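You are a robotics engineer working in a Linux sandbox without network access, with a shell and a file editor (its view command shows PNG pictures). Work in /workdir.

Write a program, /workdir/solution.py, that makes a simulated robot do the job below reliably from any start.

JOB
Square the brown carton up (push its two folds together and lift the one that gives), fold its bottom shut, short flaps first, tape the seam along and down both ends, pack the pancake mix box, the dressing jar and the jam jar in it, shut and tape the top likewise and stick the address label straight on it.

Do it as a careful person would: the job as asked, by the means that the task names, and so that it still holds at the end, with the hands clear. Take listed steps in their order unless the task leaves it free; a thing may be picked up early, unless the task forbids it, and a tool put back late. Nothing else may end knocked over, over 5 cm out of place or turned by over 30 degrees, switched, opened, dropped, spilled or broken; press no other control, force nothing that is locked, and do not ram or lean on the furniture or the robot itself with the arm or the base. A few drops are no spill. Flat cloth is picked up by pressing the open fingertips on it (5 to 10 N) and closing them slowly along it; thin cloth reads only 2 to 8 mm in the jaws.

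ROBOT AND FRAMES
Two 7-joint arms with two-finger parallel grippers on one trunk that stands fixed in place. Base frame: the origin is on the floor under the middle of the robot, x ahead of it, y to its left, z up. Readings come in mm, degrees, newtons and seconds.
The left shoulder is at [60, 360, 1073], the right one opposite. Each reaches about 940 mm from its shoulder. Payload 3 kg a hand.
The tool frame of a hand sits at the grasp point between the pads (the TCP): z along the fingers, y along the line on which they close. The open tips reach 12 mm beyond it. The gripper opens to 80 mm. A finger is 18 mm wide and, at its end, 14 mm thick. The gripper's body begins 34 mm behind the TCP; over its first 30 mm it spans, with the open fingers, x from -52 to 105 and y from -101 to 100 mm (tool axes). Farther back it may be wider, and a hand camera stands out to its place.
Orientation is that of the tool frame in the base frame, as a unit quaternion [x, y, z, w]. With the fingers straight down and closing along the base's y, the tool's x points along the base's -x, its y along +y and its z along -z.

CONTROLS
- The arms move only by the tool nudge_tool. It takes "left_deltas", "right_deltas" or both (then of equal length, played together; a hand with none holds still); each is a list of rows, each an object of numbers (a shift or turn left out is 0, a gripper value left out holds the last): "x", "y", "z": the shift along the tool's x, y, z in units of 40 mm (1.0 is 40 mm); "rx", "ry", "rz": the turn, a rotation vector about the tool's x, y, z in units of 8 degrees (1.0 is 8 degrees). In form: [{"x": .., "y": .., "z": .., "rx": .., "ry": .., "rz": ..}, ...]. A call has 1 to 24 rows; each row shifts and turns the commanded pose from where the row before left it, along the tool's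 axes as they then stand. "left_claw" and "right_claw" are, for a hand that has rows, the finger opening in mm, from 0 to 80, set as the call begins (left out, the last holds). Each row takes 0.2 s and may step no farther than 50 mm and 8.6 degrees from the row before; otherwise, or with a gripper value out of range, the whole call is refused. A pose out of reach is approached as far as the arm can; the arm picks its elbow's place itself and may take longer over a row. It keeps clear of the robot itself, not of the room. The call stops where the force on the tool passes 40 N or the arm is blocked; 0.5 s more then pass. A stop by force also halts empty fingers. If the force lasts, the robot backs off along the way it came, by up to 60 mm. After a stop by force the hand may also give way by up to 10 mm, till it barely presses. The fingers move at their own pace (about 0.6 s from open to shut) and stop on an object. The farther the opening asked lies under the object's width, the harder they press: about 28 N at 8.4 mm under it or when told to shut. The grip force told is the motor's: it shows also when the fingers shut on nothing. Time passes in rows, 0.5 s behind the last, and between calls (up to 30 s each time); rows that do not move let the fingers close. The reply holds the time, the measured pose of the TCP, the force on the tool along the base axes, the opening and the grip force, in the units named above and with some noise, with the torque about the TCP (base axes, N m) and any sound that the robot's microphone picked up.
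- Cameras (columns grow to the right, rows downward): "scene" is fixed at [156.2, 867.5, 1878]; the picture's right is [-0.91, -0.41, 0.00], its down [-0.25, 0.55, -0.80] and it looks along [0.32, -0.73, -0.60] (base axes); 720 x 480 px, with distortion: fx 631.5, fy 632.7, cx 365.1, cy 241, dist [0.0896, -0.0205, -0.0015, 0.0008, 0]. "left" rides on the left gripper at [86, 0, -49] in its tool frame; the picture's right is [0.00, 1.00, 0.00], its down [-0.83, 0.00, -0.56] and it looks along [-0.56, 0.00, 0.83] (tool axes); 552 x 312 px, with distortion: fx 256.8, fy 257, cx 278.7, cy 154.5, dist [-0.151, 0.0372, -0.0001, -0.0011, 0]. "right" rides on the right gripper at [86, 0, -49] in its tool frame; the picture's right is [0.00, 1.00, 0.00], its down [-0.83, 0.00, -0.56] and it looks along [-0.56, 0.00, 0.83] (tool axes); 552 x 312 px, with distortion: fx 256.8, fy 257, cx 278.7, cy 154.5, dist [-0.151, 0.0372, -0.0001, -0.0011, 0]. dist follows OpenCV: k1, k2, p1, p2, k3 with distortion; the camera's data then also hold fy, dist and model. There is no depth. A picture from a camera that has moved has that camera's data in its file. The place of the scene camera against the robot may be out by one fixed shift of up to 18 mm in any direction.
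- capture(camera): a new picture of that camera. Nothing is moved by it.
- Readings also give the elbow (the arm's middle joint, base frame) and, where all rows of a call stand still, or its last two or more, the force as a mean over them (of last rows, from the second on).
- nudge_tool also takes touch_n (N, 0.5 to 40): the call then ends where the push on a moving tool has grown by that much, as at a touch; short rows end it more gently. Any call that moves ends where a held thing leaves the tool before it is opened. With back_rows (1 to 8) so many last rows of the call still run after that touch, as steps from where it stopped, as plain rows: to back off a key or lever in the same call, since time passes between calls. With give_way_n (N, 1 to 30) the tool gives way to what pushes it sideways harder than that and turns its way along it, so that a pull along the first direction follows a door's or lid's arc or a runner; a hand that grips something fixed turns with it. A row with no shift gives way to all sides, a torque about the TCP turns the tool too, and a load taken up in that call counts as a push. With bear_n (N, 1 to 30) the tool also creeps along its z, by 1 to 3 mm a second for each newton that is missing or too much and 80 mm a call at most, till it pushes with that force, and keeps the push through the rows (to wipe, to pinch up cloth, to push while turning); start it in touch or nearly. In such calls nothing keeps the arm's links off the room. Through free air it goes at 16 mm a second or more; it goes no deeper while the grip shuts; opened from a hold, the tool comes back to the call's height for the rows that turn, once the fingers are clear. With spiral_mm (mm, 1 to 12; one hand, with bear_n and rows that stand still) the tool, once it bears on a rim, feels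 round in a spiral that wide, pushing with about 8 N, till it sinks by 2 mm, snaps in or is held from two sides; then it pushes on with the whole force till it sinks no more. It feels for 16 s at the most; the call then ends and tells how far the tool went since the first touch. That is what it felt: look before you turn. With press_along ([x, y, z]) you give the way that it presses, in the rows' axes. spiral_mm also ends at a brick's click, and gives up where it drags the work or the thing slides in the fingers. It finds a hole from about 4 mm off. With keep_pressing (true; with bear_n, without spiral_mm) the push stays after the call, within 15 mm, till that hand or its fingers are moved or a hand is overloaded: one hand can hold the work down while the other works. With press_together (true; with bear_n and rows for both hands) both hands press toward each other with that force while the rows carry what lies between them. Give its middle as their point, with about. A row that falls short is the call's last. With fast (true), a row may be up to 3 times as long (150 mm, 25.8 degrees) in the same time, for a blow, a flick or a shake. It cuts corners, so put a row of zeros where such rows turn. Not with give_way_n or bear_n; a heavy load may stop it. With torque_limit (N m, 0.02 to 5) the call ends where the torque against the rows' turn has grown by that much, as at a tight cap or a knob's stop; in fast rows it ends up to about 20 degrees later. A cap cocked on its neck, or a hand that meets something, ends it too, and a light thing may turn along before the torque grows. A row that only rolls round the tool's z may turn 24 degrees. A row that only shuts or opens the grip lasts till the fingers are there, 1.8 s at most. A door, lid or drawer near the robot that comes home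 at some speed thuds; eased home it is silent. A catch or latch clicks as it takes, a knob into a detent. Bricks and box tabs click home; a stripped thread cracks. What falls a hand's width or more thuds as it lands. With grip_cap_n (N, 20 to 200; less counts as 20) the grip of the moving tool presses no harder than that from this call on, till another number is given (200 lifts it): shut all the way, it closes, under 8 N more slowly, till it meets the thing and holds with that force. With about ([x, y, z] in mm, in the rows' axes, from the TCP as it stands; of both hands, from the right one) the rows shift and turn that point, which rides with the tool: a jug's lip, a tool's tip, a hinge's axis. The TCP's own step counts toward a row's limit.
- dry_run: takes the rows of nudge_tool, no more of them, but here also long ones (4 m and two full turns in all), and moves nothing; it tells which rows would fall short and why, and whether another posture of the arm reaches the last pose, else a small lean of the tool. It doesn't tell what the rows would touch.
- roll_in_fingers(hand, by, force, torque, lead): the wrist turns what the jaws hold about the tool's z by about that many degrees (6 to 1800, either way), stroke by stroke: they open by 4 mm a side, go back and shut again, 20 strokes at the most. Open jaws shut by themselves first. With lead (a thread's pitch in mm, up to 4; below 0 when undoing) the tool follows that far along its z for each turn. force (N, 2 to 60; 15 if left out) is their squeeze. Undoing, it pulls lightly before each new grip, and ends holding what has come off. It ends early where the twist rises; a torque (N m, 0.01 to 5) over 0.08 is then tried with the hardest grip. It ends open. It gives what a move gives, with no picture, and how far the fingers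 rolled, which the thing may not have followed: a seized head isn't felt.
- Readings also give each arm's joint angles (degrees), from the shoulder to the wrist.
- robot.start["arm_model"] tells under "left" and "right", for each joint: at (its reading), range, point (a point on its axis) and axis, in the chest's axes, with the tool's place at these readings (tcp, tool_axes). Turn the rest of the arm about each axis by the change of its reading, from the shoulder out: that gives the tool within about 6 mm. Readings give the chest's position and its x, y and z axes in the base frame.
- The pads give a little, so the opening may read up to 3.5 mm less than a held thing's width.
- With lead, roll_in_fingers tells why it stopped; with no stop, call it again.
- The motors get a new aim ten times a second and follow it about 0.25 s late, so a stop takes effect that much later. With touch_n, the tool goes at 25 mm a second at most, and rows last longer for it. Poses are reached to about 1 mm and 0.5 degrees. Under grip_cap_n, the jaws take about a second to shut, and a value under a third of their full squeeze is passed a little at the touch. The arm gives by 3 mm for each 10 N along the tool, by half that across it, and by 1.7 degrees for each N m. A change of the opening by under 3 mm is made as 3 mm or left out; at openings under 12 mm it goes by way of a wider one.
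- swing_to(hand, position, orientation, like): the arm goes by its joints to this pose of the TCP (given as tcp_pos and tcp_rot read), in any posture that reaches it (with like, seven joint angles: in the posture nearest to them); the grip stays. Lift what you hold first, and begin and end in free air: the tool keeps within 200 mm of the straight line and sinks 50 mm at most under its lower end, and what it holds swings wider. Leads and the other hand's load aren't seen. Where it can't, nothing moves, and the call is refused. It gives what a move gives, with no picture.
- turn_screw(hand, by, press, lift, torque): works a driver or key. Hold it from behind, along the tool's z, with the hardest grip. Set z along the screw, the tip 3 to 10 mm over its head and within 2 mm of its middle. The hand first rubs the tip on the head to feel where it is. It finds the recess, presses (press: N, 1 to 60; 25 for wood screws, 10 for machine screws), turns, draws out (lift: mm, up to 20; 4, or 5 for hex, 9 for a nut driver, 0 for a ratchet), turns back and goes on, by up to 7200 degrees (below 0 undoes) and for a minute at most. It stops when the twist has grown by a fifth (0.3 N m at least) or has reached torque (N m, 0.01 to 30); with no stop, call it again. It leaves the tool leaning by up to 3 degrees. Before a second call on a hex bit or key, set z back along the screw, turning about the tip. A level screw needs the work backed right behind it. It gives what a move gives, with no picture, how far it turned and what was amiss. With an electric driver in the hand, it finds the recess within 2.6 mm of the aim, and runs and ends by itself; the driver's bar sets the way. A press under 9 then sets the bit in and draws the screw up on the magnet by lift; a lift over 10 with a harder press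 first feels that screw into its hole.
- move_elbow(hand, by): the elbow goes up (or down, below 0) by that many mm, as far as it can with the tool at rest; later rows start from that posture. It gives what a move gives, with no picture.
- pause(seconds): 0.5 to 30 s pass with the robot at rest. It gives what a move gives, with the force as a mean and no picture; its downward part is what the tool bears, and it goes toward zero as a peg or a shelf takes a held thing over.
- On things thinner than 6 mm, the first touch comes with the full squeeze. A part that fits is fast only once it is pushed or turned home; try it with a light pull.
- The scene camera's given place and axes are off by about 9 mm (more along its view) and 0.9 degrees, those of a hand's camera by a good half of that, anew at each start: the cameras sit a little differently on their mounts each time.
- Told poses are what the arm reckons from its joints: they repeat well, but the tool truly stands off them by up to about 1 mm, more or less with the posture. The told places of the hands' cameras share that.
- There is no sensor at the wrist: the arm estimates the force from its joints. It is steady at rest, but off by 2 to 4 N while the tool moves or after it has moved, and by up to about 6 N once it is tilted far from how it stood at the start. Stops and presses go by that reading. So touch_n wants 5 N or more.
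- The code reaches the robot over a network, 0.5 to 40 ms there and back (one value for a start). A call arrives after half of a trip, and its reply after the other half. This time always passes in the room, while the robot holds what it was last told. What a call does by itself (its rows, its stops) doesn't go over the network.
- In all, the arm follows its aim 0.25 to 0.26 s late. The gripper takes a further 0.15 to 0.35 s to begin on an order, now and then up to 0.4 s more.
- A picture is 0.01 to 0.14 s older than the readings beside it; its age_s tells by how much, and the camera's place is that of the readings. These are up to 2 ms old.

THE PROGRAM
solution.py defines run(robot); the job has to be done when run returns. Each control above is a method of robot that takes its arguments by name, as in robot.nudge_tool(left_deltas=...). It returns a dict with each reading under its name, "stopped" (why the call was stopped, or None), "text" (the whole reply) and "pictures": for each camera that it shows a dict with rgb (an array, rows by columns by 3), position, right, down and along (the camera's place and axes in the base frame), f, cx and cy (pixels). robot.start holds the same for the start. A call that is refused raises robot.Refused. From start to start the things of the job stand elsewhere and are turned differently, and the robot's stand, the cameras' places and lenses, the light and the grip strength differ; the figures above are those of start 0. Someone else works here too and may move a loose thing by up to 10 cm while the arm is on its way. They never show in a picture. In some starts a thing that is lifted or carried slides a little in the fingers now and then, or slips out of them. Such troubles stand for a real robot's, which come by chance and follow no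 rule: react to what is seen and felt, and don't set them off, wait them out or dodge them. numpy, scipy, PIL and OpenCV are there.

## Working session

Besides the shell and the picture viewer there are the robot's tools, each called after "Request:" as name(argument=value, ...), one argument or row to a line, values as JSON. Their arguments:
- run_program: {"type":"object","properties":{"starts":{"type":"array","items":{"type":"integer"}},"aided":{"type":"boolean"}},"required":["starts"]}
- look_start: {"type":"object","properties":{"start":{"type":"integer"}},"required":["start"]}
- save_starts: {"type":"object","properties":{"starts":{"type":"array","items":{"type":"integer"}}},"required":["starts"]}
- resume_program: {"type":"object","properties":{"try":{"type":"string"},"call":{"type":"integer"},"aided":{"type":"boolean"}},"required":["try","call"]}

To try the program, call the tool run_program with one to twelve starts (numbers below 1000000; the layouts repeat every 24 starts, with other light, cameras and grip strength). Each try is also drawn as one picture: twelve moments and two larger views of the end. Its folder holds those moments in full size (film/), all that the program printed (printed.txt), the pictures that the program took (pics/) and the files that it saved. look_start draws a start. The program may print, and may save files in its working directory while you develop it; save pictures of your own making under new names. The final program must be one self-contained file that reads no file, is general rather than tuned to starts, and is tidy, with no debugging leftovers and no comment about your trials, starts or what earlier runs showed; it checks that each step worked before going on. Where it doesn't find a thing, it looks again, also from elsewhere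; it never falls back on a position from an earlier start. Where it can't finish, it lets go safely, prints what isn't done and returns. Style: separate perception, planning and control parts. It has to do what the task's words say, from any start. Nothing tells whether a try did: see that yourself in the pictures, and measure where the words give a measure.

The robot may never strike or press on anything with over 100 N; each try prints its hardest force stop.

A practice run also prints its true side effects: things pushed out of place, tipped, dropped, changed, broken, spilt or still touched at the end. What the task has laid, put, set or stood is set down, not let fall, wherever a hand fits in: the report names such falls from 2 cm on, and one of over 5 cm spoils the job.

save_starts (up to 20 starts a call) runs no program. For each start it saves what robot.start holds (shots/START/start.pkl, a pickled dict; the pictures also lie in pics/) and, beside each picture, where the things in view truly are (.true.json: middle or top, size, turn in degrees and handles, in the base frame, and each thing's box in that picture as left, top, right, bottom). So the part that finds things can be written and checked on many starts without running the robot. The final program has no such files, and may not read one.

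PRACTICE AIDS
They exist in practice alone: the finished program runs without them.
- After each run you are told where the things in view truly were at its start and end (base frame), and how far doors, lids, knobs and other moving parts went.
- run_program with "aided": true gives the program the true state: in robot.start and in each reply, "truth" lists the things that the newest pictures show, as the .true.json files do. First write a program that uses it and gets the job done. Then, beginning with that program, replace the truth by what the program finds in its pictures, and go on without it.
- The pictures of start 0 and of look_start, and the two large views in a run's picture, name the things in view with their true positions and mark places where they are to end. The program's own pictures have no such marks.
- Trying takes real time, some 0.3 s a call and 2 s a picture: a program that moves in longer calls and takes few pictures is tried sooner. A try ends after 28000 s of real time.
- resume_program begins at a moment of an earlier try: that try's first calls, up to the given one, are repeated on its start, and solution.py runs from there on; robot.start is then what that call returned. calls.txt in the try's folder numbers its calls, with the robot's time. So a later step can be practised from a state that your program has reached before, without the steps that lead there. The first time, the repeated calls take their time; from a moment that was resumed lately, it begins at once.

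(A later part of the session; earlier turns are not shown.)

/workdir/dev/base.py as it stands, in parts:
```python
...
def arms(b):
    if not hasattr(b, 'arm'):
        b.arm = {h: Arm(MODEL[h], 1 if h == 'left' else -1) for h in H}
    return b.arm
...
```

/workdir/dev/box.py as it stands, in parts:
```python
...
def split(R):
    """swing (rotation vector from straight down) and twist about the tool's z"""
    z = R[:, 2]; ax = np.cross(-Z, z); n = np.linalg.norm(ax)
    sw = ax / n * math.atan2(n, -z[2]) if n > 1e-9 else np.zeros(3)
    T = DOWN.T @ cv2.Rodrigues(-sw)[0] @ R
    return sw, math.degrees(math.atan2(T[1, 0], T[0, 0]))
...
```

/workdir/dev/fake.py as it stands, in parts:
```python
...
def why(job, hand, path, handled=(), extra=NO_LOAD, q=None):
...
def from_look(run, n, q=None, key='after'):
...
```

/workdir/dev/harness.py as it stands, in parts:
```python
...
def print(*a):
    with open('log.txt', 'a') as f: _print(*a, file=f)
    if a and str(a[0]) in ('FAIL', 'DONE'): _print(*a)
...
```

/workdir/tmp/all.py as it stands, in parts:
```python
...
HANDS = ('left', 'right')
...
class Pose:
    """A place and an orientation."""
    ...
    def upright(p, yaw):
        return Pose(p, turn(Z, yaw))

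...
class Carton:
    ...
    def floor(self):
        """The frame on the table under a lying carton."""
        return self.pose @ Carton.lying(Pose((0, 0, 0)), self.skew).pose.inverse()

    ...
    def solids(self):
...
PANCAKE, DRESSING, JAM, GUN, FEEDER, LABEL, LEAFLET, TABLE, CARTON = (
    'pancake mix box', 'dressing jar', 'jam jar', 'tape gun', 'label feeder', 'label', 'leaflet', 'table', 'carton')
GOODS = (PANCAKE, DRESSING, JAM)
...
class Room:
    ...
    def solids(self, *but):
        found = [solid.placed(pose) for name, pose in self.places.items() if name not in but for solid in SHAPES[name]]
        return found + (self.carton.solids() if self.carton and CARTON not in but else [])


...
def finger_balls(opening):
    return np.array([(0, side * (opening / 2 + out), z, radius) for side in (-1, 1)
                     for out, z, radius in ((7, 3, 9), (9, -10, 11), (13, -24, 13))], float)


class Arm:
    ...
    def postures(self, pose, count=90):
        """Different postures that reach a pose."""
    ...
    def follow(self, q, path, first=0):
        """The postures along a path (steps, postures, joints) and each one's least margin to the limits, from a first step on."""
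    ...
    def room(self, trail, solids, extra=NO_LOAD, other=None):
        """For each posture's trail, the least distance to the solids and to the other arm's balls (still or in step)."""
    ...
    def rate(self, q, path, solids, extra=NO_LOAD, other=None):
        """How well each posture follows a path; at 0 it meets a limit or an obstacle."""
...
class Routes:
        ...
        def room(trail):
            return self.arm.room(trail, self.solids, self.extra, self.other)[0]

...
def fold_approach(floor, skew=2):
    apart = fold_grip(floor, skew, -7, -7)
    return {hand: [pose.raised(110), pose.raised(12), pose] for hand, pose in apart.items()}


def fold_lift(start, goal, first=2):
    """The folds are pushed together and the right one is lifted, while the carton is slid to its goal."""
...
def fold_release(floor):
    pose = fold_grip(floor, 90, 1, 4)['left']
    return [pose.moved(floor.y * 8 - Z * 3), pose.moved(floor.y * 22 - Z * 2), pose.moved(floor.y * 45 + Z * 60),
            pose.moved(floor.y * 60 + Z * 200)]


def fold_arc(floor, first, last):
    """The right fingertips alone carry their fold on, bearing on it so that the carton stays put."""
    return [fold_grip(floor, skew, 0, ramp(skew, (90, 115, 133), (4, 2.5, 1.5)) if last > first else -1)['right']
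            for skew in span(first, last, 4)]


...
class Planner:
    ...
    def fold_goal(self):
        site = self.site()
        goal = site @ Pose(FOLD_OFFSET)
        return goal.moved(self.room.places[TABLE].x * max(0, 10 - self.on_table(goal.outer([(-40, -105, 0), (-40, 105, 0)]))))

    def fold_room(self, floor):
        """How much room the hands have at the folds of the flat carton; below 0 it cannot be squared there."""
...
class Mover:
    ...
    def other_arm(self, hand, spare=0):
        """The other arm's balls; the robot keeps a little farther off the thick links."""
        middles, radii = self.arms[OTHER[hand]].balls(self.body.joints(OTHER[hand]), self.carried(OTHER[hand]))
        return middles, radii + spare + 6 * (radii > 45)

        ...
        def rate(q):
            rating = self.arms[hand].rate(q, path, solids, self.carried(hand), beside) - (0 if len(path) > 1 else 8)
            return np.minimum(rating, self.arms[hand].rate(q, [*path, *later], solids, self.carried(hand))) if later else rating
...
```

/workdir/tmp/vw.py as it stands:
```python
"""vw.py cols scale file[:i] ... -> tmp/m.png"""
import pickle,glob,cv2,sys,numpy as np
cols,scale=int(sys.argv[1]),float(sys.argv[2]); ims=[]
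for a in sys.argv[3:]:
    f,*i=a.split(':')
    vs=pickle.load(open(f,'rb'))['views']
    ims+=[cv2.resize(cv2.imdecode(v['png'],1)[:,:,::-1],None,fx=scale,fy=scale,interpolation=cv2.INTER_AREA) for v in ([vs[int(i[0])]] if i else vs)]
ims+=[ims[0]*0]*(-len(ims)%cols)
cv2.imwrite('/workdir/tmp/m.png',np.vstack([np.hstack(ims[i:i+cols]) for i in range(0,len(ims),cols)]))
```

```bash
cd /workdir; cat src/40_plans.py; cat src/15_things.py
```

```text
# =============================================================================================
# Planning: the paths of the steps
# =============================================================================================

SIDES = {'left': 1, 'right': -1}
LONG_WALLS = {'left': LEFT, 'right': RIGHT}


def by_hand(pairs):
    return {hand: [pair[hand] for pair in pairs] for hand in pairs[0]}


# ---- squaring the carton up

def fold_grip(floor, skew, left_push, right_push):
    """Fingertips in the notches of both folds.  The left hand leans out as the wall rises toward its camera."""
    lean = ramp(skew, (15, 30, 45, 60, 70, 90), (10, 12, 25, 38, 45, 63))
    left_height = max(CARD, 1.5 + 18 * sin(lean), 2 + 61 * sin(lean) - 56 * cos(lean))
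    crease = floor.at(0, -LENGTH / 2, CARD)
    left = crease + floor.y * math.sqrt(LENGTH ** 2 - (left_height - CARD) ** 2) + Z * (left_height - CARD)
    right = crease + (Z * sin(skew) - floor.y * cos(skew)) * (WIDTH - right_push)
    return {'left': Pose.touching(left + unit(right - left) * left_push, leaning(-floor.y, lean), TIP_CAMERA_SIDE),
            'right': Pose.touching(right, leaning(floor.y, 10), TIP_CAMERA_SIDE)}


def fold_approach(floor, skew=2):
    apart = fold_grip(floor, skew, -7, -7)
    return {hand: [pose.raised(110), pose.raised(12), pose] for hand, pose in apart.items()}


def fold_lift(start, goal, first=2):
    """The folds are pushed together and the right one is lifted, while the carton is slid to its goal."""
    pairs = []
    for skew in span(first, 90, 4):
        push = ramp(skew, (6, 15, 30, 45, 70, 78), (8, 6, 4, 3, 3, 1))
        pairs.append(fold_grip(start.toward(goal, ramp(skew, (max(20, first), 86), (0, 1))), skew, push, push))
    return by_hand(pairs + [fold_grip(goal, 90, 1, 4)])


def fold_release(floor):
    pose = fold_grip(floor, 90, 1, 4)['left']
    return [pose.moved(floor.y * 8 - Z * 3), pose.moved(floor.y * 22 - Z * 2), pose.moved(floor.y * 45 + Z * 60),
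            pose.moved(floor.y * 60 + Z * 200)]


def fold_arc(floor, first, last):
    """The right fingertips alone carry their fold on, bearing on it so that the carton stays put."""
    return [fold_grip(floor, skew, 0, ramp(skew, (90, 115, 133), (4, 2.5, 1.5)) if last > first else -1)['right']
            for skew in span(first, last, 4)]


# ---- standing it up

def flap_pinch(carton, aside, camera):
    """A level hand on the edge of the uppermost flap of the lying tube."""
    flap = carton.flap(LEFT)
    pointing = turn(Z, -20) @ -flap.z
    return Pose(flap.at(0, 0, FLAP - 11) + carton.floor().y * aside, axes(pointing, camera * np.cross(Z, pointing)))


def standing_up(carton, place):
    """The carton's poses from lying to standing on its flaps at a place."""
    floor, poses = carton.floor(), []
    swivel = wrap(place.yaw - floor.yaw + 90, 180)
    swivel += 180 if swivel < 0 else 0
    for share in np.linspace(0, 1, 13):
        tip = 90 * ramp(share, (0, 0.7), (0, 1))
        under = (WIDTH / 2 + CARD) * cos(tip) + ON_FLAPS * sin(tip)
        middle = floor.p + (place.p - floor.p) * share + Z * (under + 25)
        poses.append(Pose(middle, turn(Z, swivel * ramp(share, (0.1, 1), (0, 1))) @ turn(floor.y, tip) @ carton.pose.R))
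    return poses + [poses[-1].raised(-19), poses[-1].raised(-26.5)]


def flap_slide(carton, goal, camera):
    """A hand comes down on the edge of the right flap of the standing carton, and slides the carton by it."""
    flap = carton.flap(RIGHT)
    pinch = Pose(flap.at(0, 0, FLAP - 10), axes(-flap.z, camera * flap.x))
    return [pinch.backed(50)] + riding(pinch, [carton.pose, carton.pose.raised(1), goal.raised(1)])


# ---- folding the flaps

def short_fold(carton, wall, angle, press):
    """The shut right fingertips ride on the free edge of a short flap."""
    inward = -carton.wall(wall).y
    edge = carton.flap(wall, min(angle, 90)).at(0, CARD / 2, FLAP) + carton.pose.y * 15 - inward * 2
    sunk = press + 59 * math.tan(math.radians(max(0, angle - 90)))
    return Pose.touching(edge - Z * sunk, leaning(carton.pose.y, 28), TIP_FAR_SIDE)


def short_folding(carton, wall):
    first = carton.upper[wall]
    touch = short_fold(carton, wall, first, 0)
    fold = [short_fold(carton, wall, angle, ramp(angle, (0, 20, 45, 90), (6, 4.5, 2, 0.5)))
            for angle in span(first, 110, 5)]
    back = [short_fold(carton, wall, angle, -2) for angle in span(100, 40, 10)]
    return [touch.raised(35), touch.raised(4)], fold, back + [back[-1].raised(40)]


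def short_hold(carton, angle):
    """The right fingertips on the free edges of both short flaps, and the opening with which they keep to the edges."""
    height = SHORT_HINGE + FLAP * cos(angle) + CARD / 2 * sin(angle) - 0.5
    return (Pose.touching(carton.pose.at(0, 15, height), leaning(carton.pose.y, 28), TIP_FAR_SIDE),
            ramp(angle, (55, 65, 75, 90), (80, 68, 60, 56)))


def long_fold(carton, hand, angle, press):
    """Shut fingertips ride on the free edge of a long flap; the left ones keep clear of the holding hand."""
    along, out, back, twist = (-85, 35, 35, 18) if hand == 'left' else (36, 30, 5, 0)
    box, wall = carton.pose, LONG_WALLS[hand]
    pointing = -Z - carton.wall(wall).y * math.tan(math.radians(out)) + box.x * math.tan(math.radians(back))
    edge = carton.flap(wall, angle).at(0, CARD / 2, FLAP) + box.x * along
    return Pose.touching(edge - Z * press, axes(pointing, -box.x) @ turn(Z, twist), TIP_CAMERA_SIDE)


def long_folding(carton, hand, first, last):
    return [long_fold(carton, hand, angle, ramp(angle, (-30, 0, 20, 45, 90), (3, 4.5, 5.5, 2.5, 0)))
            for angle in span(first, last, 5)]


def seam_press(carton, depth=11):
    """The left fingertips astride the seam, at its near end."""
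    lid = carton.lid()
    return Pose.touching(lid.at(-82, 0, -depth), leaning(-lid.x, -35), TIP_CAMERA_SIDE)


def side_press(carton, depth=13):
    """The left fingertips on the left flap, beside the gun's track."""
    lid = carton.lid()
    return Pose.touching(lid.at(20, 52, -depth), leaning(lid.y, -45), TIP_CAMERA_SIDE)


# ---- turning it over

SQUEEZE = 9              # mm by which each hand is sent into its wall


def tipped(carton, site):
    """The carton after a quarter turn: from bottom up on to its far end, and from there upright."""
    if carton.stands():
        return carton.changed(pose=site @ Pose((15, 0, LENGTH / 2 + CARD), turn(Y, 90) @ turn(Z, 90 - carton.skew)))
    return Carton(site.raised(ON_BOTTOM), lower=SHUT, skew=180 - carton.skew)


def pivot(carton, aside):
    """An upright frame between the long walls, aside from their middle along the tube."""
    return Pose(carton.pose.at(0, 0, aside), axes(carton.pose.y, np.cross(carton.pose.y, Z)) @ turn(X, 90))


def wall_press(middle, side, angle, cone, press):
    """Fingertips on a long wall; the wrist points toward the robot at angle 0 and straight up at 90."""
    outward = side * middle.y
    wrist = outward * sin(cone) + (middle.z * sin(angle) - middle.x * cos(angle)) * cos(cone)
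    return Pose.touching(middle.p + outward * (WIDTH / 2 + CARD - press), axes(-wrist, outward), TIP_FAR_SIDE)


def squeeze(middle, turned, press):
    """The left fingertips are a pivot; the open right ones turn the carton about it."""
    return {'left': wall_press(middle, 1, 75, 50, press), 'right': wall_press(middle, -1, 35 + turned, 45, press)}


def quarter_turn(carton, site):
    """Both hands' paths: down beside the carton, on to its walls, round with it, off the walls, and up."""
    aside = 0 if carton.stands() else 10
    start, goal = pivot(carton, -aside), pivot(tipped(carton, site), aside)
    below, beside = start.p[2] - site.p[2], goal.p[2] - site.p[2]
    turning = [squeeze(start.raised(12), 0, SQUEEZE)]
    for turned in span(0, 90, 7.5):
        height = site.p[2] + below * cos(turned) + beside * sin(turned) + 14
        turning.append(squeeze(start.toward(goal, turned / 90).at_height(height), turned, SQUEEZE))
    return [by_hand(pairs) for pairs in (
        [squeeze(start.raised(130), 0, -25), squeeze(start, 0, -25), squeeze(start, 0, -6)],
        [squeeze(start, 0, SQUEEZE)],
        turning + [squeeze(goal.raised(5), 90, SQUEEZE), squeeze(goal.raised(-0.5), 90, SQUEEZE)],
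        [squeeze(goal, 90, -15)],
        [squeeze(goal.raised(25), 90, -25), squeeze(goal.raised(190), 90, -60)])]


# ---- opening the top out for packing

def flap_push(flap, R, reach, face):
    """The fingertips' nearest edge on a flap's inner (-1) or outer (+1) face."""
    tip = min((TIP_CAMERA_SIDE, TIP_FAR_SIDE), key=lambda tip: face * (R @ tip) @ flap.y)
    return Pose.touching(flap.at(0, face * CARD / 2, reach), R, tip)


def long_spread(carton, angle):
    lean = ramp(-angle, (0, 40, 90), (22, 20, 8))
    return {hand: flap_push(carton.flap(wall, angle), leaning(carton.wall(wall).y, -lean), 63, -1)
            for hand, wall in LONG_WALLS.items()}


def long_gather(carton, angle, lean=35):
    """The fingers lift the spread long flaps by their edges, then push on their outer faces."""
    poses = {}
    for hand, wall in LONG_WALLS.items():
        flap, R = carton.flap(wall, angle), leaning(carton.wall(wall).y, -lean)
        poses[hand] = (Pose.touching(flap.at(0, CARD / 2, FLAP), R, TIP_FAR_SIDE - 14 * Z) if angle < -lean
                       else Pose.touching(flap.at(0, CARD / 2, FLAP - 14), R, TIP_FAR_SIDE))
    return poses


# ---- taping

GUN_HOLD = Pose(GUN_GRIP, axes(-Z, -X))


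def gun_pose(lid, along, height, pitch):
    """The gun with its roller's middle at this place over the seam, its handle raised by pitch."""
    forward, up = lid.x * cos(pitch) - Z * sin(pitch), lid.x * sin(pitch) + Z * cos(pitch)
    return Pose.touching(lid.at(along, 0, height), np.column_stack([forward, up, np.cross(forward, up)]), GUN_ROLLER)


def tape_track(extra):
    """Stretches of (along, height, pitch) of the roller: up the far end, along the seam, down the near end.

    The roller is sent into the card, and farthest at the far end, where the gun yields most in the fingers."""
    end, (far_gap, top_gap, near_gap) = LENGTH / 2 + CARD, ROLLER_RADIUS - vec(8.5, 5, 4.5) - extra
    far = [(end + far_gap, height, 95) for height in (-44, -36, -28, -18, -9, 0)]
    far += [(end + ramp(a, (0, 90), (far_gap, top_gap)) * cos(a), top_gap * sin(a), 95 - a * 20 / 90) for a in span(15, 90, 15)]
    top = [(along, top_gap, ramp(along, (-end, end), (35, 75))) for along in span(end, -end, 12)]
    near = [(-end - near_gap * sin(a), top_gap * cos(a), 35 - a * 50 / 90) for a in span(10, 90, 10)]
    near += [(-end - near_gap, height, -15) for height in (-8, -18, -28, -38, -48)]
    return far, top, near


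def taping(lid, sunk=0, extra=0):
    """The hand's paths along the three stretches and for the cut, with a gun that has sunk so far out of the fingers.

    For the cut the roller backs off the near end and the handle rises, till the blade faces the wall."""
    tracks = *tape_track(extra), [(-135, -46, pitch) for pitch in span(-15, 55, 7)]
    return [[gun_pose(lid, *stop) @ GUN_HOLD.raised(sunk) for stop in track] for track in tracks]


# ---- labelling

LABEL_ASIDE = 36         # from the seam
LABEL_BALLS = np.array([(x, 0, z, radius) for x in (-20, 20) for z, radius in ((50, 22), (85, 36))], float)


def label_hold(frame, point, pitch, camera):
    """A hand that points along the frame's x and down by pitch, closing in the upright plane."""
    return Pose(point, axes(frame.x * cos(pitch) - Z * sin(pitch), camera * frame.y))


def label_peeling(feeder, camera):
    pinch = label_hold(feeder, feeder.outer(LABEL_END + (6, 0, 13)), 37, camera)
    lifts = ((0, 10), (8, 30), (25, 60), (45, 90), (50, 130))
    return [pinch.backed(45), pinch] + [pinch.moved(feeder.x * ahead + Z * up) for ahead, up in lifts]


def label_laying(lid, camera):
    """The hanging label's far end is set on a long flap, and the hand comes down in an arc round it."""
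    end = lid.at(LABEL_LENGTH / 2, LABEL_ASIDE, 0)
    arc = [label_hold(lid, end + 106 * (Z * sin(angle) - lid.x * cos(angle)), 45, camera) for angle in span(55, 12.5, 5)]
    return [arc[0].raised(50)] + arc


def label_pin(lid, depth):
    """The shut left fingertips on the far part of the label, with the hand leaning out of the right one's way."""
    R = leaning(lid.y, -45) @ turn(Z, 90)
    return Pose.touching(lid.at(36, LABEL_ASIDE, -depth), R, vec(0, -14 * np.sign(R[2, 1]), 12))


def label_dab(lid, along, depth):
    return Pose.touching(lid.at(along, LABEL_ASIDE, -depth), leaning(-lid.x, 0), 12 * Z)


# ---- taking things

def good_grasp(name, place, camera_side, lean):
    """The fingertips near the top of a good, which leaves the hand high above it."""
    height, aside = (PANCAKE_SIZE[2] - (5 if lean else 0), 0) if name == PANCAKE else (JAR_HEIGHT - 1, -lean / 5)
    return Pose(place.at(0, 0, height) + camera_side * aside, leaning(camera_side, lean))


def hub_hold(gun, azimuth, lean, short):
    """The fingertips on both sides of the gun's low knob, or pressed on its roll so far short of the knob."""
    outward = heading(azimuth)
    ahead, depth = (-short, 7) if short else (ramp(lean, (10, 20, 45), (-5, -1.5, 2)), 1)
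    return Pose.touching(gun.outer(GUN_HUB) + outward * ahead - Z * depth, leaning(outward, lean), TIP_FAR_SIDE)


def flat_press(floor, depth):
    """The open fingertips on the middle of the flat carton."""
    return Pose.touching(floor.at(0, -WIDTH / 2, 12 - depth), leaning(-floor.x, 0), 12 * Z)


def riding(pose, places):
    """The poses of a hand that goes with a thing through these places; it has this pose at the first."""
    hold = places[0].inverse() @ pose
    return [place @ hold for place in places]


def load_balls(name, hold):
    """Small balls all over a thing that is held; hold is the tool's pose in the thing's frame."""
    points = hold.inner(np.vstack([solid.surface(55) for solid in SHAPES[name]]))
    return np.column_stack([points, np.full(len(points), 2.0)])


# ---- looking

SURVEY_VIEWS = ((-60, -280, -25), (-20, -20, 5), (-80, 240, 40),              # the target on the table, and the azimuth
                (60, -330, 0), (60, 330, 55), (-120, 0, 25), (0, -200, 30), (0, 200, 15))
CALIBRATING_VIEWS = ((170, 8, 340), (85, 24, 400), (0, 0, 280), (-80, 24, 340))              # azimuth, slant, distance
OTHER_VIEWS = ((0, 0, 0), (45, 10, 0), (-45, 10, 0), (-20, 5, 30), (20, 5, 0), (0, 15, 130), (-20, 25, 60), (-80, 0, 0), (80, 0, 0))


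def viewpoint(target, azimuth, slant, distance):
    """The hand's pose whose camera looks at a target along azimuth, slanting so far from straight down."""
    sight = heading(azimuth) * sin(slant) - Z * cos(slant)
    return Pose.touching(target - sight * distance, leaning(-heading(azimuth), CAMERA_SLANT - slant), CAMERA.p)


# ---------------------------------------------------------------------------------------------
# The shapes of the things
# ---------------------------------------------------------------------------------------------

CAMERA_SLANT = 34
CAMERA = Pose((86, 0, -49), turn(Y, -CAMERA_SLANT) @ turn(Z, 90))      # in the tool frame
NO_LOAD = np.zeros((0, 4))                      # lists of balls hold x, y, z and radius

CARD, LENGTH, WIDTH, FLAP = 3.5, 210, 150, 75.5
LONG_HINGE, SHORT_HINGE = 50.5, 47.0            # from the middle of the walls
RIGHT, FAR, LEFT, NEAR = range(4)               # the walls; left and right are the long ones
ON_FLAPS, ON_BOTTOM = LONG_HINGE + FLAP, LONG_HINGE + CARD / 2      # height of the middle over the table
SHUT, SPRUNG = (90, 90, 90, 90), (45, 88, 52, 88)      # the flaps' angles when shut, and when let go without tape


class Carton:
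    """The carton: x along its long walls, y across them, z toward the flaps that are worked on."""

    def __init__(self, pose, upper=(0, 0, 0, 0), lower=(0, 0, 0, 0), skew=90, taped=False):
        self.pose, self.upper, self.lower, self.skew, self.taped = pose, tuple(upper), tuple(lower), skew, taped

    def changed(self, **values):
        return Carton(**{**vars(self), **values})

    def with_flap(self, wall, angle):
        return self.changed(upper=[angle if k == wall else old for k, old in enumerate(self.upper)])

    @staticmethod
    def lying(floor, skew):
        """The carton on the long wall whose middle is floor, with its z toward -x of floor."""
        return Carton(floor @ Pose((0, -cos(skew) * WIDTH / 2, sin(skew) * WIDTH / 2 + CARD), np.column_stack([-Y, Z, -X])), skew=skew)

    def sheared(self, skew):
        return Carton.lying(self.floor(), skew) if self.lies() else self.changed(skew=skew)

    def stands(self):
        return self.pose.z[2] > 0.5

    def lies(self):
        return self.pose.y[2] > 0.5

    def floor(self):
        """The frame on the table under a lying carton."""
        return self.pose @ Carton.lying(Pose((0, 0, 0)), self.skew).pose.inverse()

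    def lid(self):
        """The frame in the middle of the upper face of the shut carton."""
        return self.pose @ Pose((0, 0, ON_BOTTOM))

    def wall(self, k):
        """The middle of a wall: y outward, z along the tube."""
        ring = [X * x * LENGTH / 2 + heading(self.skew) * y * WIDTH / 2 for x, y in ((-1, -1), (1, -1), (1, 1), (-1, 1))]
        along = unit(ring[(k + 1) % 4] - ring[k])
        outward = np.cross(along, Z)
        middle = (ring[k] + ring[(k + 1) % 4]) / 2 + outward * CARD / 2
        return self.pose @ Pose(middle, np.column_stack([-along, outward, Z]))

    def flap(self, k, angle=None, end=1):
        """The middle of a flap's hinge: y along its outer face's normal, z toward its free edge."""
        angle = (self.upper if end > 0 else self.lower)[k] if angle is None else angle
        hinge = SHORT_HINGE if k % 2 else LONG_HINGE
        return self.wall(k) @ Pose((0, 0, end * hinge), turn(Y, 90 - 90 * end) @ turn(X, angle))

    def holds(self, place):
        return self.lower == SHUT and (np.abs(self.pose.inner(place.p)[:2]) < (LENGTH / 2, WIDTH / 2)).all()

    def solids(self):
        plates = []
        for k in range(4):
            half, hinge = (WIDTH / 2, SHORT_HINGE) if k % 2 else (LENGTH / 2, LONG_HINGE)
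            plates.append(block((-half, half), (-CARD / 2, CARD / 2), (-hinge, hinge)).placed(self.wall(k)))
            plates += [block((2 - half, half - 2), (-CARD / 2, CARD / 2), (0, FLAP)).placed(self.flap(k, end=end))
                       for end in (1, -1)]
        return plates


# The other things have their frame on the table under their middle.
PANCAKE, DRESSING, JAM, GUN, FEEDER, LABEL, LEAFLET, TABLE, CARTON = (
    'pancake mix box', 'dressing jar', 'jam jar', 'tape gun', 'label feeder', 'label', 'leaflet', 'table', 'carton')
GOODS = (PANCAKE, DRESSING, JAM)
PANCAKE_SIZE, JAR_RADIUS, JAR_HEIGHT = (105, 54, 42), 25, 65
GUN_HUB, GUN_ROLLER, GUN_GRIP = vec(37.5, 12.5, 53), vec(141.5, -49, 27), vec(-42, -17, 29)
ROLLER_RADIUS, HANDLE_WIDTH, KNOB_WIDTH, TAPE_WIDTH = 12.5, 22, 27.5, 48
FEEDER_HEIGHT, LABEL_LENGTH, LABEL_WIDTH = 75, 114, 76
LABEL_END = vec(-83, 0, FEEDER_HEIGHT)          # the middle of the label's free end, in the feeder's frame
TABLE_DEPTH, TABLE_WIDTH = 499, 935             # x of the table points from its near edge to the wall
BEFORE_ROBOT = Pose((780, -260, 740))           # where the table is looked for, at the height of its top
JAR_SHAPE = [Solid(Pose((0, 0, JAR_HEIGHT / 2), turn(Z, angle)), (2 * JAR_RADIUS, 26, JAR_HEIGHT)) for angle in (0, 60, 120)]
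SHAPES = {
    PANCAKE: [Solid(Pose((0, 0, PANCAKE_SIZE[2] / 2)), PANCAKE_SIZE)],
    DRESSING: JAR_SHAPE,
    JAM: JAR_SHAPE,
    GUN: [Solid(Pose(GUN_HUB * (1, 1, 0) + 28 * Z, turn(Z, angle)), (105, 34, 56)) for angle in range(0, 180, 36)]
    + [block((-153, -20), (-29, -5), (12, 46)), block((70, 154), (-62, -18), (0, 54))],
    FEEDER: [block((-59, 59), (-60, 60), (0, FEEDER_HEIGHT)), block((-84, 0), (-38, 38), (FEEDER_HEIGHT - 3, FEEDER_HEIGHT + 3))],
    LEAFLET: [Solid(Pose((-14, 0, 145), turn(Y, 19.5)), (14, 420, 310)), block((-68, 68), (-210, 210), (0, 25))],
    TABLE: [block((-TABLE_DEPTH / 2, TABLE_DEPTH / 2), (-TABLE_WIDTH / 2, TABLE_WIDTH / 2), (-60, 0), support=True),
            block((TABLE_DEPTH / 2, 900), (-2000, 2000), (-740, 1500))],
}


class Room:
    """What is known to stand where."""

    def __init__(self):
        self.places = {}
        self.carton = None

    @contextlib.contextmanager
    def without(self, names):
        """The room as it would be without these things."""
        hidden = {name: self.places.pop(name) for name in names}
        try:
            yield
        finally:
            self.places.update(hidden)

    def solids(self, *but):
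        found = [solid.placed(pose) for name, pose in self.places.items() if name not in but for solid in SHAPES[name]]
        return found + (self.carton.solids() if self.carton and CARTON not in but else [])
```

```bash
cd /workdir; cat > tmp/t21.py <<'E'
exec(open('/workdir/dev/fake.py').read().split("if __name__")[0])
r, job = from_look('083_start21', 8)
for n,P in job.room.places.items(): print(n, P.p, round(P.yaw))
carton, goal = job.room.carton, job.planner.fold_goal()
print(carton.floor().p, carton.floor().yaw, job.planner.fold_room(carton.floor()))
approach, lift = fold_approach(carton.floor(), carton.skew), fold_lift(carton.floor(), goal, carton.skew)
after = {'left': fold_release(goal), 'right': fold_arc(goal, 90, 133)}
path = approach['left'] + lift['left'] + after['left']
print([p.p for p in path])
why(job, 'left', path, (CARTON,), finger_balls(30))
print(job.mover.arms['left'].rate(job.mover.arms['left'].postures(path[0]), path, job.room.solids(CARTON), finger_balls(30)).max())
print(job.mover.arms['left'].rate(job.mover.arms['left'].postures(path[0]), path, job.room.solids(CARTON), finger_balls(30), job.mover.other_arm('left')).max())
E
python3 tmp/t21.py
```

```text
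table [ 791. -330.  740.] 0
leaflet [956. -97. 740.] 0
label feeder [ 650. -654.  740.] -26
tape gun [ 940. -539.  740.] 92
dressing jar [815.  80. 740.] 0
pancake mix box [737.  35. 740.] -90
jam jar [646.  81. 740.] 0
[ 667. -250.  740.] 17.34366899422884 7.656331005771161
[array([ 630., -133.,  865.]), array([ 630., -133.,  767.]), array([ 630., -133.,  755.]), array([ 635., -147.,  755.]), array([ 635., -147.,  755.]), array([ 634., -146.,  755.]), array([ 634., -146.,  755.]), array([ 634., -145.,  756.]), array([ 634., -146.,  756.]), array([ 633., -150.,  756.]), array([ 632., -153.,  756.]), array([ 632., -156.,  756.]), array([ 631., -159.,  757.]), array([ 631., -163.,  757.]), array([ 630., -166.,  757.]), array([ 630., -170.,  757.]), array([ 630., -174.,  758.]), array([ 630., -178.,  758.]), array([ 629., -182.,  758.]), array([ 629., -186.,  758.]), array([ 629., -190.,  758.]), array([ 629., -194.,  757.]), array([ 628., -197.,  757.]), array([ 628., -202.,  761.]), array([ 628., -207.,  765.]), array([ 628., -208.,  769.]), array([ 628., -208.,  769.]), array([ 628., -200.,  766.]), array([ 628., -186.,  767.]), array([ 628., -163.,  829.]), array([ 628., -148.,  969.])]
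   q [ 84.  78. -75.  77.  84.  74. 115.] arm 193 margin 2 j7 at 5/38 ['table -1 step 29 ball 20']
   q [ 86.  87. -85.  77.  95.  82. 115.] arm 193 margin 2 j7 at 5/38 ['table -1 step 29 ball 20']
   q [-94. -88.  93.  77.  97.  83. 115.] arm 193 margin 1 j7 at 5/38 ['table -1 step 29 ball 20']
2.1700286697020035
2.1700286697020035
```

```bash
cd /workdir; cat > tmp/t21b.py <<'E'
exec(open('/workdir/dev/fake.py').read().split("if __name__")[0])
r, job = from_look('083_start21', 8)
goal = job.planner.fold_goal(); A = job.mover.arms
solids = job.room.solids(CARTON, *GOODS, LEAFLET, GUN, FEEDER)
for x, y in ((667,-250),(630,-250),(700,-250),(667,-200),(630,-160),(690,-160), (640,-290)):
    out=[]
    for yaw in (-25,-15,-8,0,8,12,16,20):
        floor = Pose.upright((x,y,740), yaw)
        approach, lift = fold_approach(floor, 2), fold_lift(floor, goal, 2)
        after = {'left': fold_release(goal), 'right': fold_arc(goal, 90, 133)}
        out.append('%3d:%3.0f/%3.0f' % (yaw, *[A[h].follow(A[h].postures(approach[h][0]), approach[h]+lift[h]+after[h])[1].max(initial=-99) for h in HANDS]))
    print(x,y,*out)
E
python3 tmp/t21b.py; cut -c1-200 runs/083_start14/log.txt | sed -n '/== 3/,$p' | head -80
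```

```text
667 -250 -25:-99/ 43 -15: -9/ 52  -8: 17/ 53   0: 15/ 50   8: 10/ 49  12:  7/ 46  16:  3/ 45  20:-26/ 41
630 -250 -25: 10/ 37 -15: 24/ 45  -8: 23/ 52   0: 19/ 53   8: 13/ 50  12: 10/ 49  16:  5/ 49  20:-28/ 45
700 -250 -25:-99/ 48 -15:-99/ 53  -8:-99/ 51   0:  6/ 49   8:  6/ 45  12:  3/ 42  16:-26/ 38  20:-26/ 31
667 -200 -25:  8/ 40 -15: 26/ 49  -8: 26/ 53   0: 23/ 51   8: 18/ 50  12: 15/ 47  16: 11/ 45  20:  7/ 43
630 -160 -25: 34/ 33 -15: 34/ 42  -8: 33/ 48   0: 30/ 53   8: 24/ 52  12: 21/ 51  16: 18/ 51  20: 14/ 49
690 -160 -25: 10/ 43 -15: 28/ 51  -8: 28/ 53   0: 25/ 52   8: 21/ 48  12: 19/ 45  16: 15/ 44  20: 11/ 40
640 -290 -25:-99/ 41 -15:-99/ 50  -8: 13/ 53   0: 12/ 52   8:  5/ 50  12:  2/ 48  16:-26/ 45  20:-27/ 44
== 3 close 214 call 97
   12 t226 r   tape 86/86 [ 917.  -604.6] 90 err(-0.0 1.4 -0.4)  
   13 t242 r   tape 76/103 [ 918.3 -605.7] 90 err(1.3 0.3 0.1)  
   14 t271 r   tape 86/86 [ 797.2 -462.3] 89 err(0.2 1.7 0.2)  
   15 t278   cart 221/325 cart 56/316 [ 645.9 -212. ] 0.2 [0 0 0 1] 87.8 err[-0.1  2.9 -0.4] true 0 -0 -0 0 skew 85.8  
   16 t320   cart 219/306 [ 646.3 -212.3] -0.7 [ 0 54  0  0] 86.9 err[-0.6  3.2 -0.4] true 0 54 -0 0 skew 87.4  
   17 t355   cart 261/317 [ 647.9 -213.2] -0.8 [-2 54  0 55] 87.0 err[-0.1  3.2 -0.4] true -1 53 -0 54 skew 86.9  
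   18 t428   cart 104/104 [ 645.2 -203.4] -1.4 [90 90 90 90] 87.8 err[-0.7  2.4 -0.1] true 90 90 90 90 skew 87.8 BY 10 
   19 t434 r   tape 84/86 [ 796.9 -462.1] 89   
   20 t444 r   tape 60/77 [ 796.3 -464. ] 89 err(-0.7 0.0 -0.2)  
   21 t452 seat [ 3.1 -0.5 16.7] [0.4 1.1 3.9] 21.9 (array([-40.3,  17.9,   5.2]), 0, 89)
  NOTE sunk (np.float64(-0.1), np.float64(1.5), array([-13. , -15.6]))
   22 t470 start [ 1.6 -0.7 16.7] [-1.4 -1.3 -1.5] 21.9 (array([-40.6,  17.8,   5. ]), 90, 176)
  NOTE rips ['rr', 'rrrrrrrrrrrr', '']
   23 t529 near [-2.3 -0.6 18. ] [-8.5 -1.5 -1.1] 21.9 (array([-41.4,  16.9,   5.4]), 89, -1)
    heard t544 ['heard: snap']
  NOTE cut (20, ['snap'])
   24 t570 state [ -8. -38.  25. 147.  16.  69.   6.] [-41.  68.  55.  64. -53.  71. -79.]
  TROUBLE the tape has not stuck all along the seam and down both ends [('closed', 2685), ('close', 2347), ('tape', 2521)]
   25 t584 r   tape 86/86 [ 796.  -462.1] 88 err(-0.0 1.9 -0.6)  
   26 t590   cart 109/119 cart 112/182 [ 645.1 -205.7] -1.3 [90 90 90 90] 87.8 err[-0.4  2.2 -0.4] true 90 90 90 90 skew 87.7  
   27 t609 r   tape 84/86 [ 796.3 -462.2] 88   
   28 t616 r   tape 70/73 [ 795.5 -463.6] 89 err(-0.5 0.4 -0.2)  
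   29 t623 seat [-2.   1.8 11.5] [-0.5  1.7  1.5] 21.9 (array([-39.6,  17. ,   0.3]), 0, 89)
  NOTE sunk (np.float64(-1.6), np.float64(12.1), array([-12.9, -30.4]))
   30 t639 start [-2.   1.4 11.7] [-1.9 -2.2 -1.6] 21.9 (array([-40.2,  17.1,   0.1]), 90, 173)
   31 t662 r   tape 84/86 [ 794.9 -461.7] 89   
   32 t669 r   tape 55/70 [ 794.2 -463.2] 88 err(-0.8 0.8 -0.7)  
   33 t676 seat [-0.7  0.8  1.2] [0.1 1.5 1.3] 21.9 (array([-42.5,  17.1,  -0.3]), 0, 88)
  NOTE sunk (np.float64(-0.2), np.float64(17.1), array([-14.4, -35.7]))
   34 t710 start [-2.2  1.2  1.3] [-0.7 -2.1 -2.1] 21.9 (array([-43.2,  17.7,  -0.1]), 90, 177)
   35 t732 r   tape 84/86 [ 793.1 -459.9] 88   
   36 t740 r   tape 55/72 [ 792.2 -462.1] 88 err(-0.8 -0.1 -0.2)  
   37 t746 seat [-1.3  0.9 -0.1] [0.2 0.7 1.4] 21.9 (array([-41.3,  17.6,  -0.4]), 0, 88)
  NOTE sunk (np.float64(-1.1), np.float64(7.9), array([-14.2, -33.1]))
   38 t762 start [-0.6  1.1  1.1] [ 0.2 -1.4 -1.9] 21.9 (array([-41.5,  18. ,  -0.9]), 89, -172)
   39 t785 r   tape 84/86 [ 792.  -459.7] 88   
   40 t795 r   tape 56/73 [ 791.1 -462.1] 87 err(-0.9 -0.1 -0.5)  
   41 t801 seat [-1.2  1.6  0.5] [0.  0.5 4.2] 21.9 (array([-41.9,  16.8,   0.8]), 0, 87)
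  NOTE sunk (np.float64(0.4), np.float64(10.4), array([-15.8, -36.5]))
   42 t818 start [-0.3  1.   0.5] [ 0.  -2.2 -3.1] 21.9 (array([-42.6,  17.4,   0.2]), 90, 176)
   43 t836 state [ 22.  45.  39.  89. -75.  52.  95.] [-20.  53.  14.  70. -13.  58. -92.]
  TROUBLE the tape gun does not stay in the fingers [('closed', 2685), ('close', 2347), ('tape', 2511), ('bring_gun', 2465)]
   44 t855 r   tape 85/86 [ 790.2 -459.4] 87 err(0.2 1.6 -0.3)  
   45 t860   cart 116/142 cart 126/205 [ 650.4 -213.8] -1.3 [90 90 90 90] 87.8 err[-0.5  2.7 -0.4] true 90 90 89 90 skew 87.6 BY 10 
   46 t880 r   tape 85/86 [ 790.3 -459.4] 87   
   47 t892 r   tape 63/71 [ 789.4 -461.1] 87 err(-0.6 -0.1 -0.0)  
   48 t898 seat [ 0.5  0.1 -2.5] [0.6 0.2 1.7] 21.9 (array([-40.9,  16.8,  -0.7]), 0, 87)
  NOTE sunk (np.float64(0.9), np.float64(14.9), array([-15.9, -35.7]))
   49 t917 start [-0.1  0.8 -1.9] [-1.1 -1.5 -3.7] 21.9 (array([-41.2,  17.7,  -1.2]), 89, -174)
   50 t939 r   tape 85/86 [ 789.  -459.4] 87   
   51 t950 r   tape 63/70 [ 788.5 -461.1] 87 err(-0.5 0.9 -0.1)  
   52 t959 seat [-0.9  1.3 -0.8] [0.1 0.6 2.1] 21.9 (array([-41.3,  16.9,  -0.7]), 0, 87)
  NOTE sunk (np.float64(1.1), np.float64(21.5), array([-15.6, -36.8]))
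   53 t978 start [-0.7  0.5 -0.8] [ 0.  -2.2 -1.5] 21.9 (array([-40.8,  17.2,   1.3]), 93, 150)
   54 t1001 r   tape 84/86 [ 786.1 -459.6] 86   
   55 t1012 r   tape 54/68 [ 785.4 -461.7] 86 err(-0.6 0.3 -0.8)  
   56 t1020 seat [-0.1  1.1 -0.9] [0.8 0.6 0.7] 21.9 (array([-42.2,  17.2,  -0.9]), 0, 86)
  NOTE sunk (np.float64(0.6), np.float64(9.8), array([-16.1, -37.1]))
   57 t1040 start [-0.2  0.2 -1.4] [-1.4 -1.8 -1.9] 21.9 (array([-42. ,  16.8,  -1.4]), 88, -163)
   58 t1063 r   tape 83/85 [ 785.2 -458.7] 86   
   59 t1077 r   tape 76/86 [ 785.8 -460.5] 86 err(0.8 0.5 0.1)  
   60 t1099 r   tape 83/86 [ 791.3 -453.4] 93   
   61 t1107 r   tape 58/72 [ 790.3 -455. ] 93 err(-0.7 1.0 -1.0)  
   62 t1114 seat [ 0.   0.1 -1.5] [0.3 0.1 2. ] 21.9 (array([-41.9,  17.5,   0.4]), 0, 93)
  NOTE sunk (np.float64(0.1), np.float64(-1.2), array([-14.6, -17.1]))
   63 t1130 start [-0.3  0.6 -1.2] [-1.2 -2.7 -2.4] 21.9 (array([-42.2,  17.9,   0.3]), 91, 171)
    THUD t1167
  NOTE rips ['', '', '']
   64 t1189 near [-2.7 -0.4 -1.7] [-0.2 -2.8 -2.6] 21.9 (array([-41.9,  17.7,   0.4]), 90, -1)
  NOTE cut (28, [])
   65 t1236 state [ 14. -34.   7. 147.   4.  68.  17.] [-40.  66.  51.  65. -49.  69. -84.]
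  TROUBLE the tape has not stuck all along the seam and down both ends [('closed', 2685), ('close', 2347), ('tape', 2521)]
FAIL the tape has not stuck all along the seam and down both ends
 t1246 L [ 400.   230.  1099.7] F[-1.3  1.3  0.2] w40.0 R [ 430.5 -520.  1099.8] F[-1.2  0.   1.3] w50.0
```

```bash
cd /workdir; R=runs/083_start14; python3 tmp/vw.py 3 1 $R/look021.pkl $R/look022.pkl $R/look023.pkl $R/look026.pkl:0 $R/look026.pkl:1 $R/look030.pkl $R/look045.pkl:0 $R/look045.pkl:1 $R/look063.pkl $R/look064.pkl; grep -n "heard\|rip" $R/calls.txt | head -5; sed -n 195,240p $R/calls.txt | cut -c1-160
```

```text
195 420.1 s nudge_tool
196 422.2 s nudge_tool
197 423.3 s nudge_tool
198 424.4 s nudge_tool
199 425.8 s nudge_tool
200 425.8 s dry_run
201 428.1 s nudge_tool
202 428.1 s capture
203 430.8 s dry_run
204 433.5 s nudge_tool
205 433.5 s capture
206 439.8 s nudge_tool
207 439.8 s dry_run
208 444.0 s nudge_tool
209 444.0 s capture
210 448.2 s nudge_tool
211 450.1 s nudge_tool
212 451.7 s nudge_tool
213 451.7 s capture
214 452.4 s capture
215 453.7 s nudge_tool
216 455.2 s nudge_tool
217 458.1 s dry_run
218 463.4 s nudge_tool
219 466.9 s nudge_tool
220 469.7 s nudge_tool
221 469.7 s capture
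222 470.5 s capture
223 471.3 s nudge_tool
224 473.0 s nudge_tool
225 474.7 s nudge_tool
226 480.1 s nudge_tool
227 483.0 s nudge_tool
228 487.7 s nudge_tool
229 489.0 s nudge_tool
230 492.3 s nudge_tool
231 493.4 s nudge_tool
232 495.8 s nudge_tool
233 496.5 s nudge_tool
234 501.8 s nudge_tool
235 507.1 s nudge_tool
236 510.0 s nudge_tool
237 515.4 s nudge_tool
238 520.7 s nudge_tool
239 526.0 s nudge_tool
240 526.9 s nudge_toolTraceback (most recent call last):
  File "/workdir/tmp/vw.py", line 7, in <module>
    ims+=[cv2.resize(cv2.imdecode(v['png'],1)[:,:,::-1],None,fx=scale,fy=scale,interpolation=cv2.INTER_AREA) for v in ([vs[int(i[0])]] if i else vs)]
                                                                                                                        ~~^^^^^^^^^^^
IndexError: list index out of range
```

View /workdir/tmp/m.png

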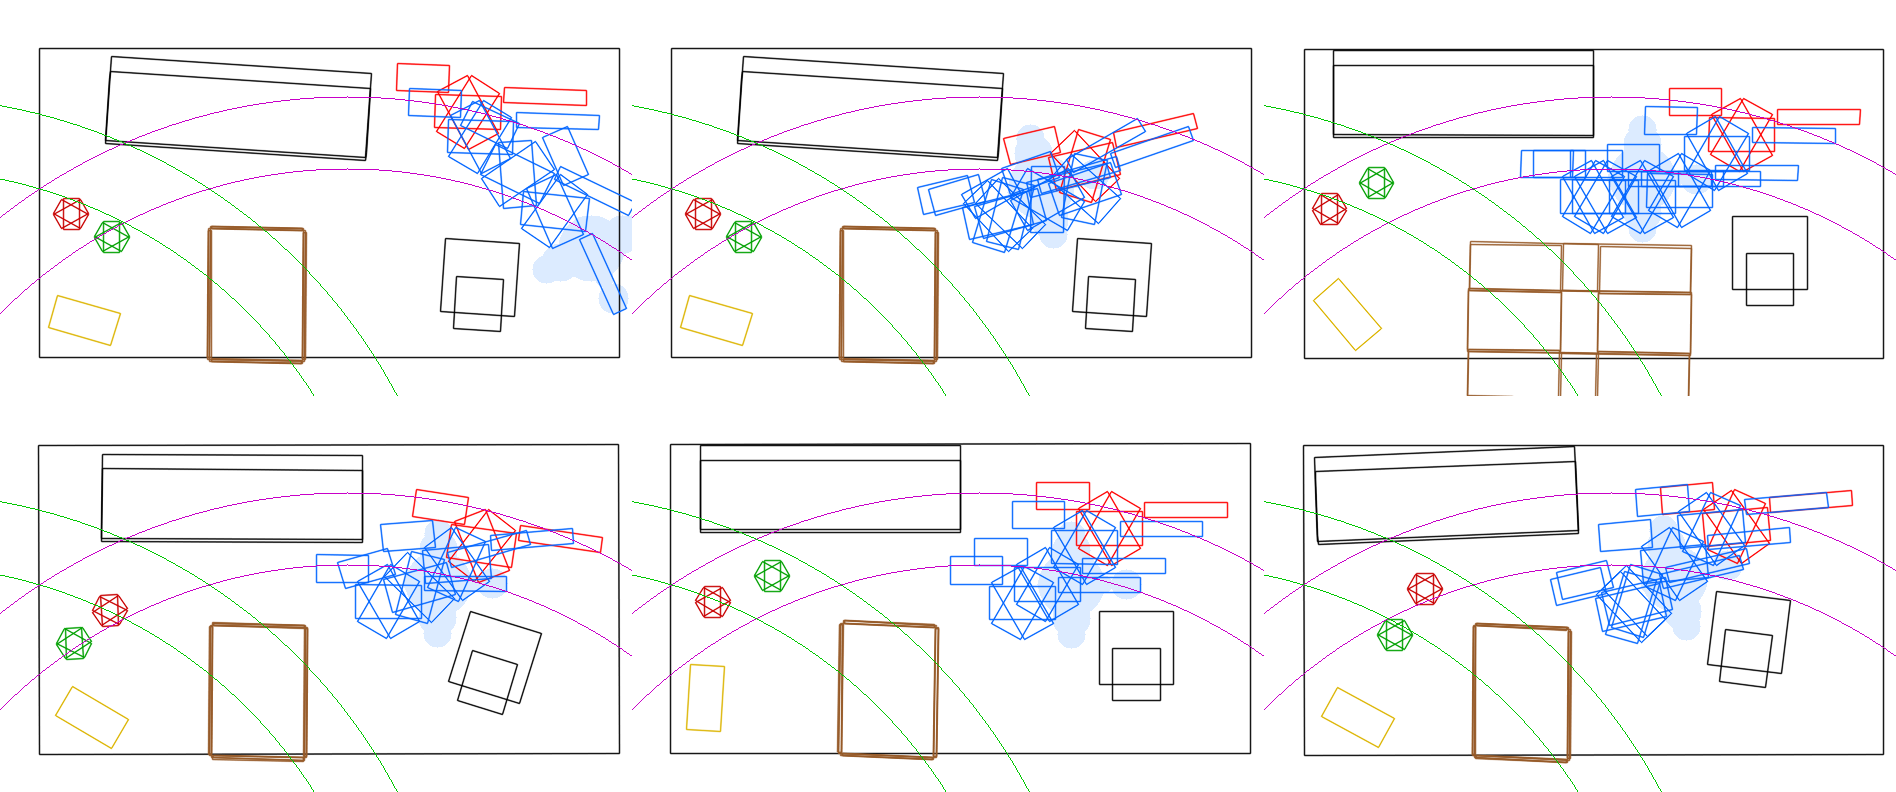

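```bash
cd /workdir; R=runs/083_start14; python3 tmp/vw.py 3 1 $R/look021.pkl $R/look022.pkl $R/look023.pkl $R/look026.pkl $R/look029.pkl $R/look030.pkl $R/look045.pkl $R/look063.pkl $R/look064.pkl; sed -n '/def gun_seat/,/^    def /p' src/25_eyes.py
```

```text
    def gun_seat(picture):
        """How far along the fingers the top of the held gun lies, at the grip and at the roller.

        Its handle passes right under the camera, and looks the narrower the farther off it is."""
        view = View(dict(picture, hiding=NO_LOAD), Pose((0, 0, 0)), np.zeros((0, 3)))
        edges = np.tanh(np.linalg.norm(cv2.Sobel(view.rgb, cv2.CV_32F, 1, 0, ksize=1), axis=2) / 0.3)
        shares = np.linspace(0, 1, 40)
        sights = Z + np.outer(1.08 * shares - 0.56, Y)
        choices, widths = np.array(list(itertools.product(span(0.16, 0.5, 0.002), span(0.08, 0.24, 0.002)))), 0
        for side in (-1, 1):
            uv = view.project(sights + side * (choices @ [1 - shares, shares])[..., None] * X, Pose((0, 0, 0)))
            scores = cv2.remap(edges, uv.astype(np.float32), None, cv2.INTER_LINEAR) * (0.3 + view.share(RED, uv - (4 * side, 0)))
            widths += choices[scores.sum(axis=1).argmax()]
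        first, last = CAMERA.outer(sights[[0, -1]] * (HANDLE_WIDTH - 1) / widths[:, None])
        return first[2] + (last[2] - first[2]) * (vec(0, GUN_GRIP[0] - GUN_ROLLER[0]) - first[0]) / (last[0] - first[0])

    def glance(self, view):
```

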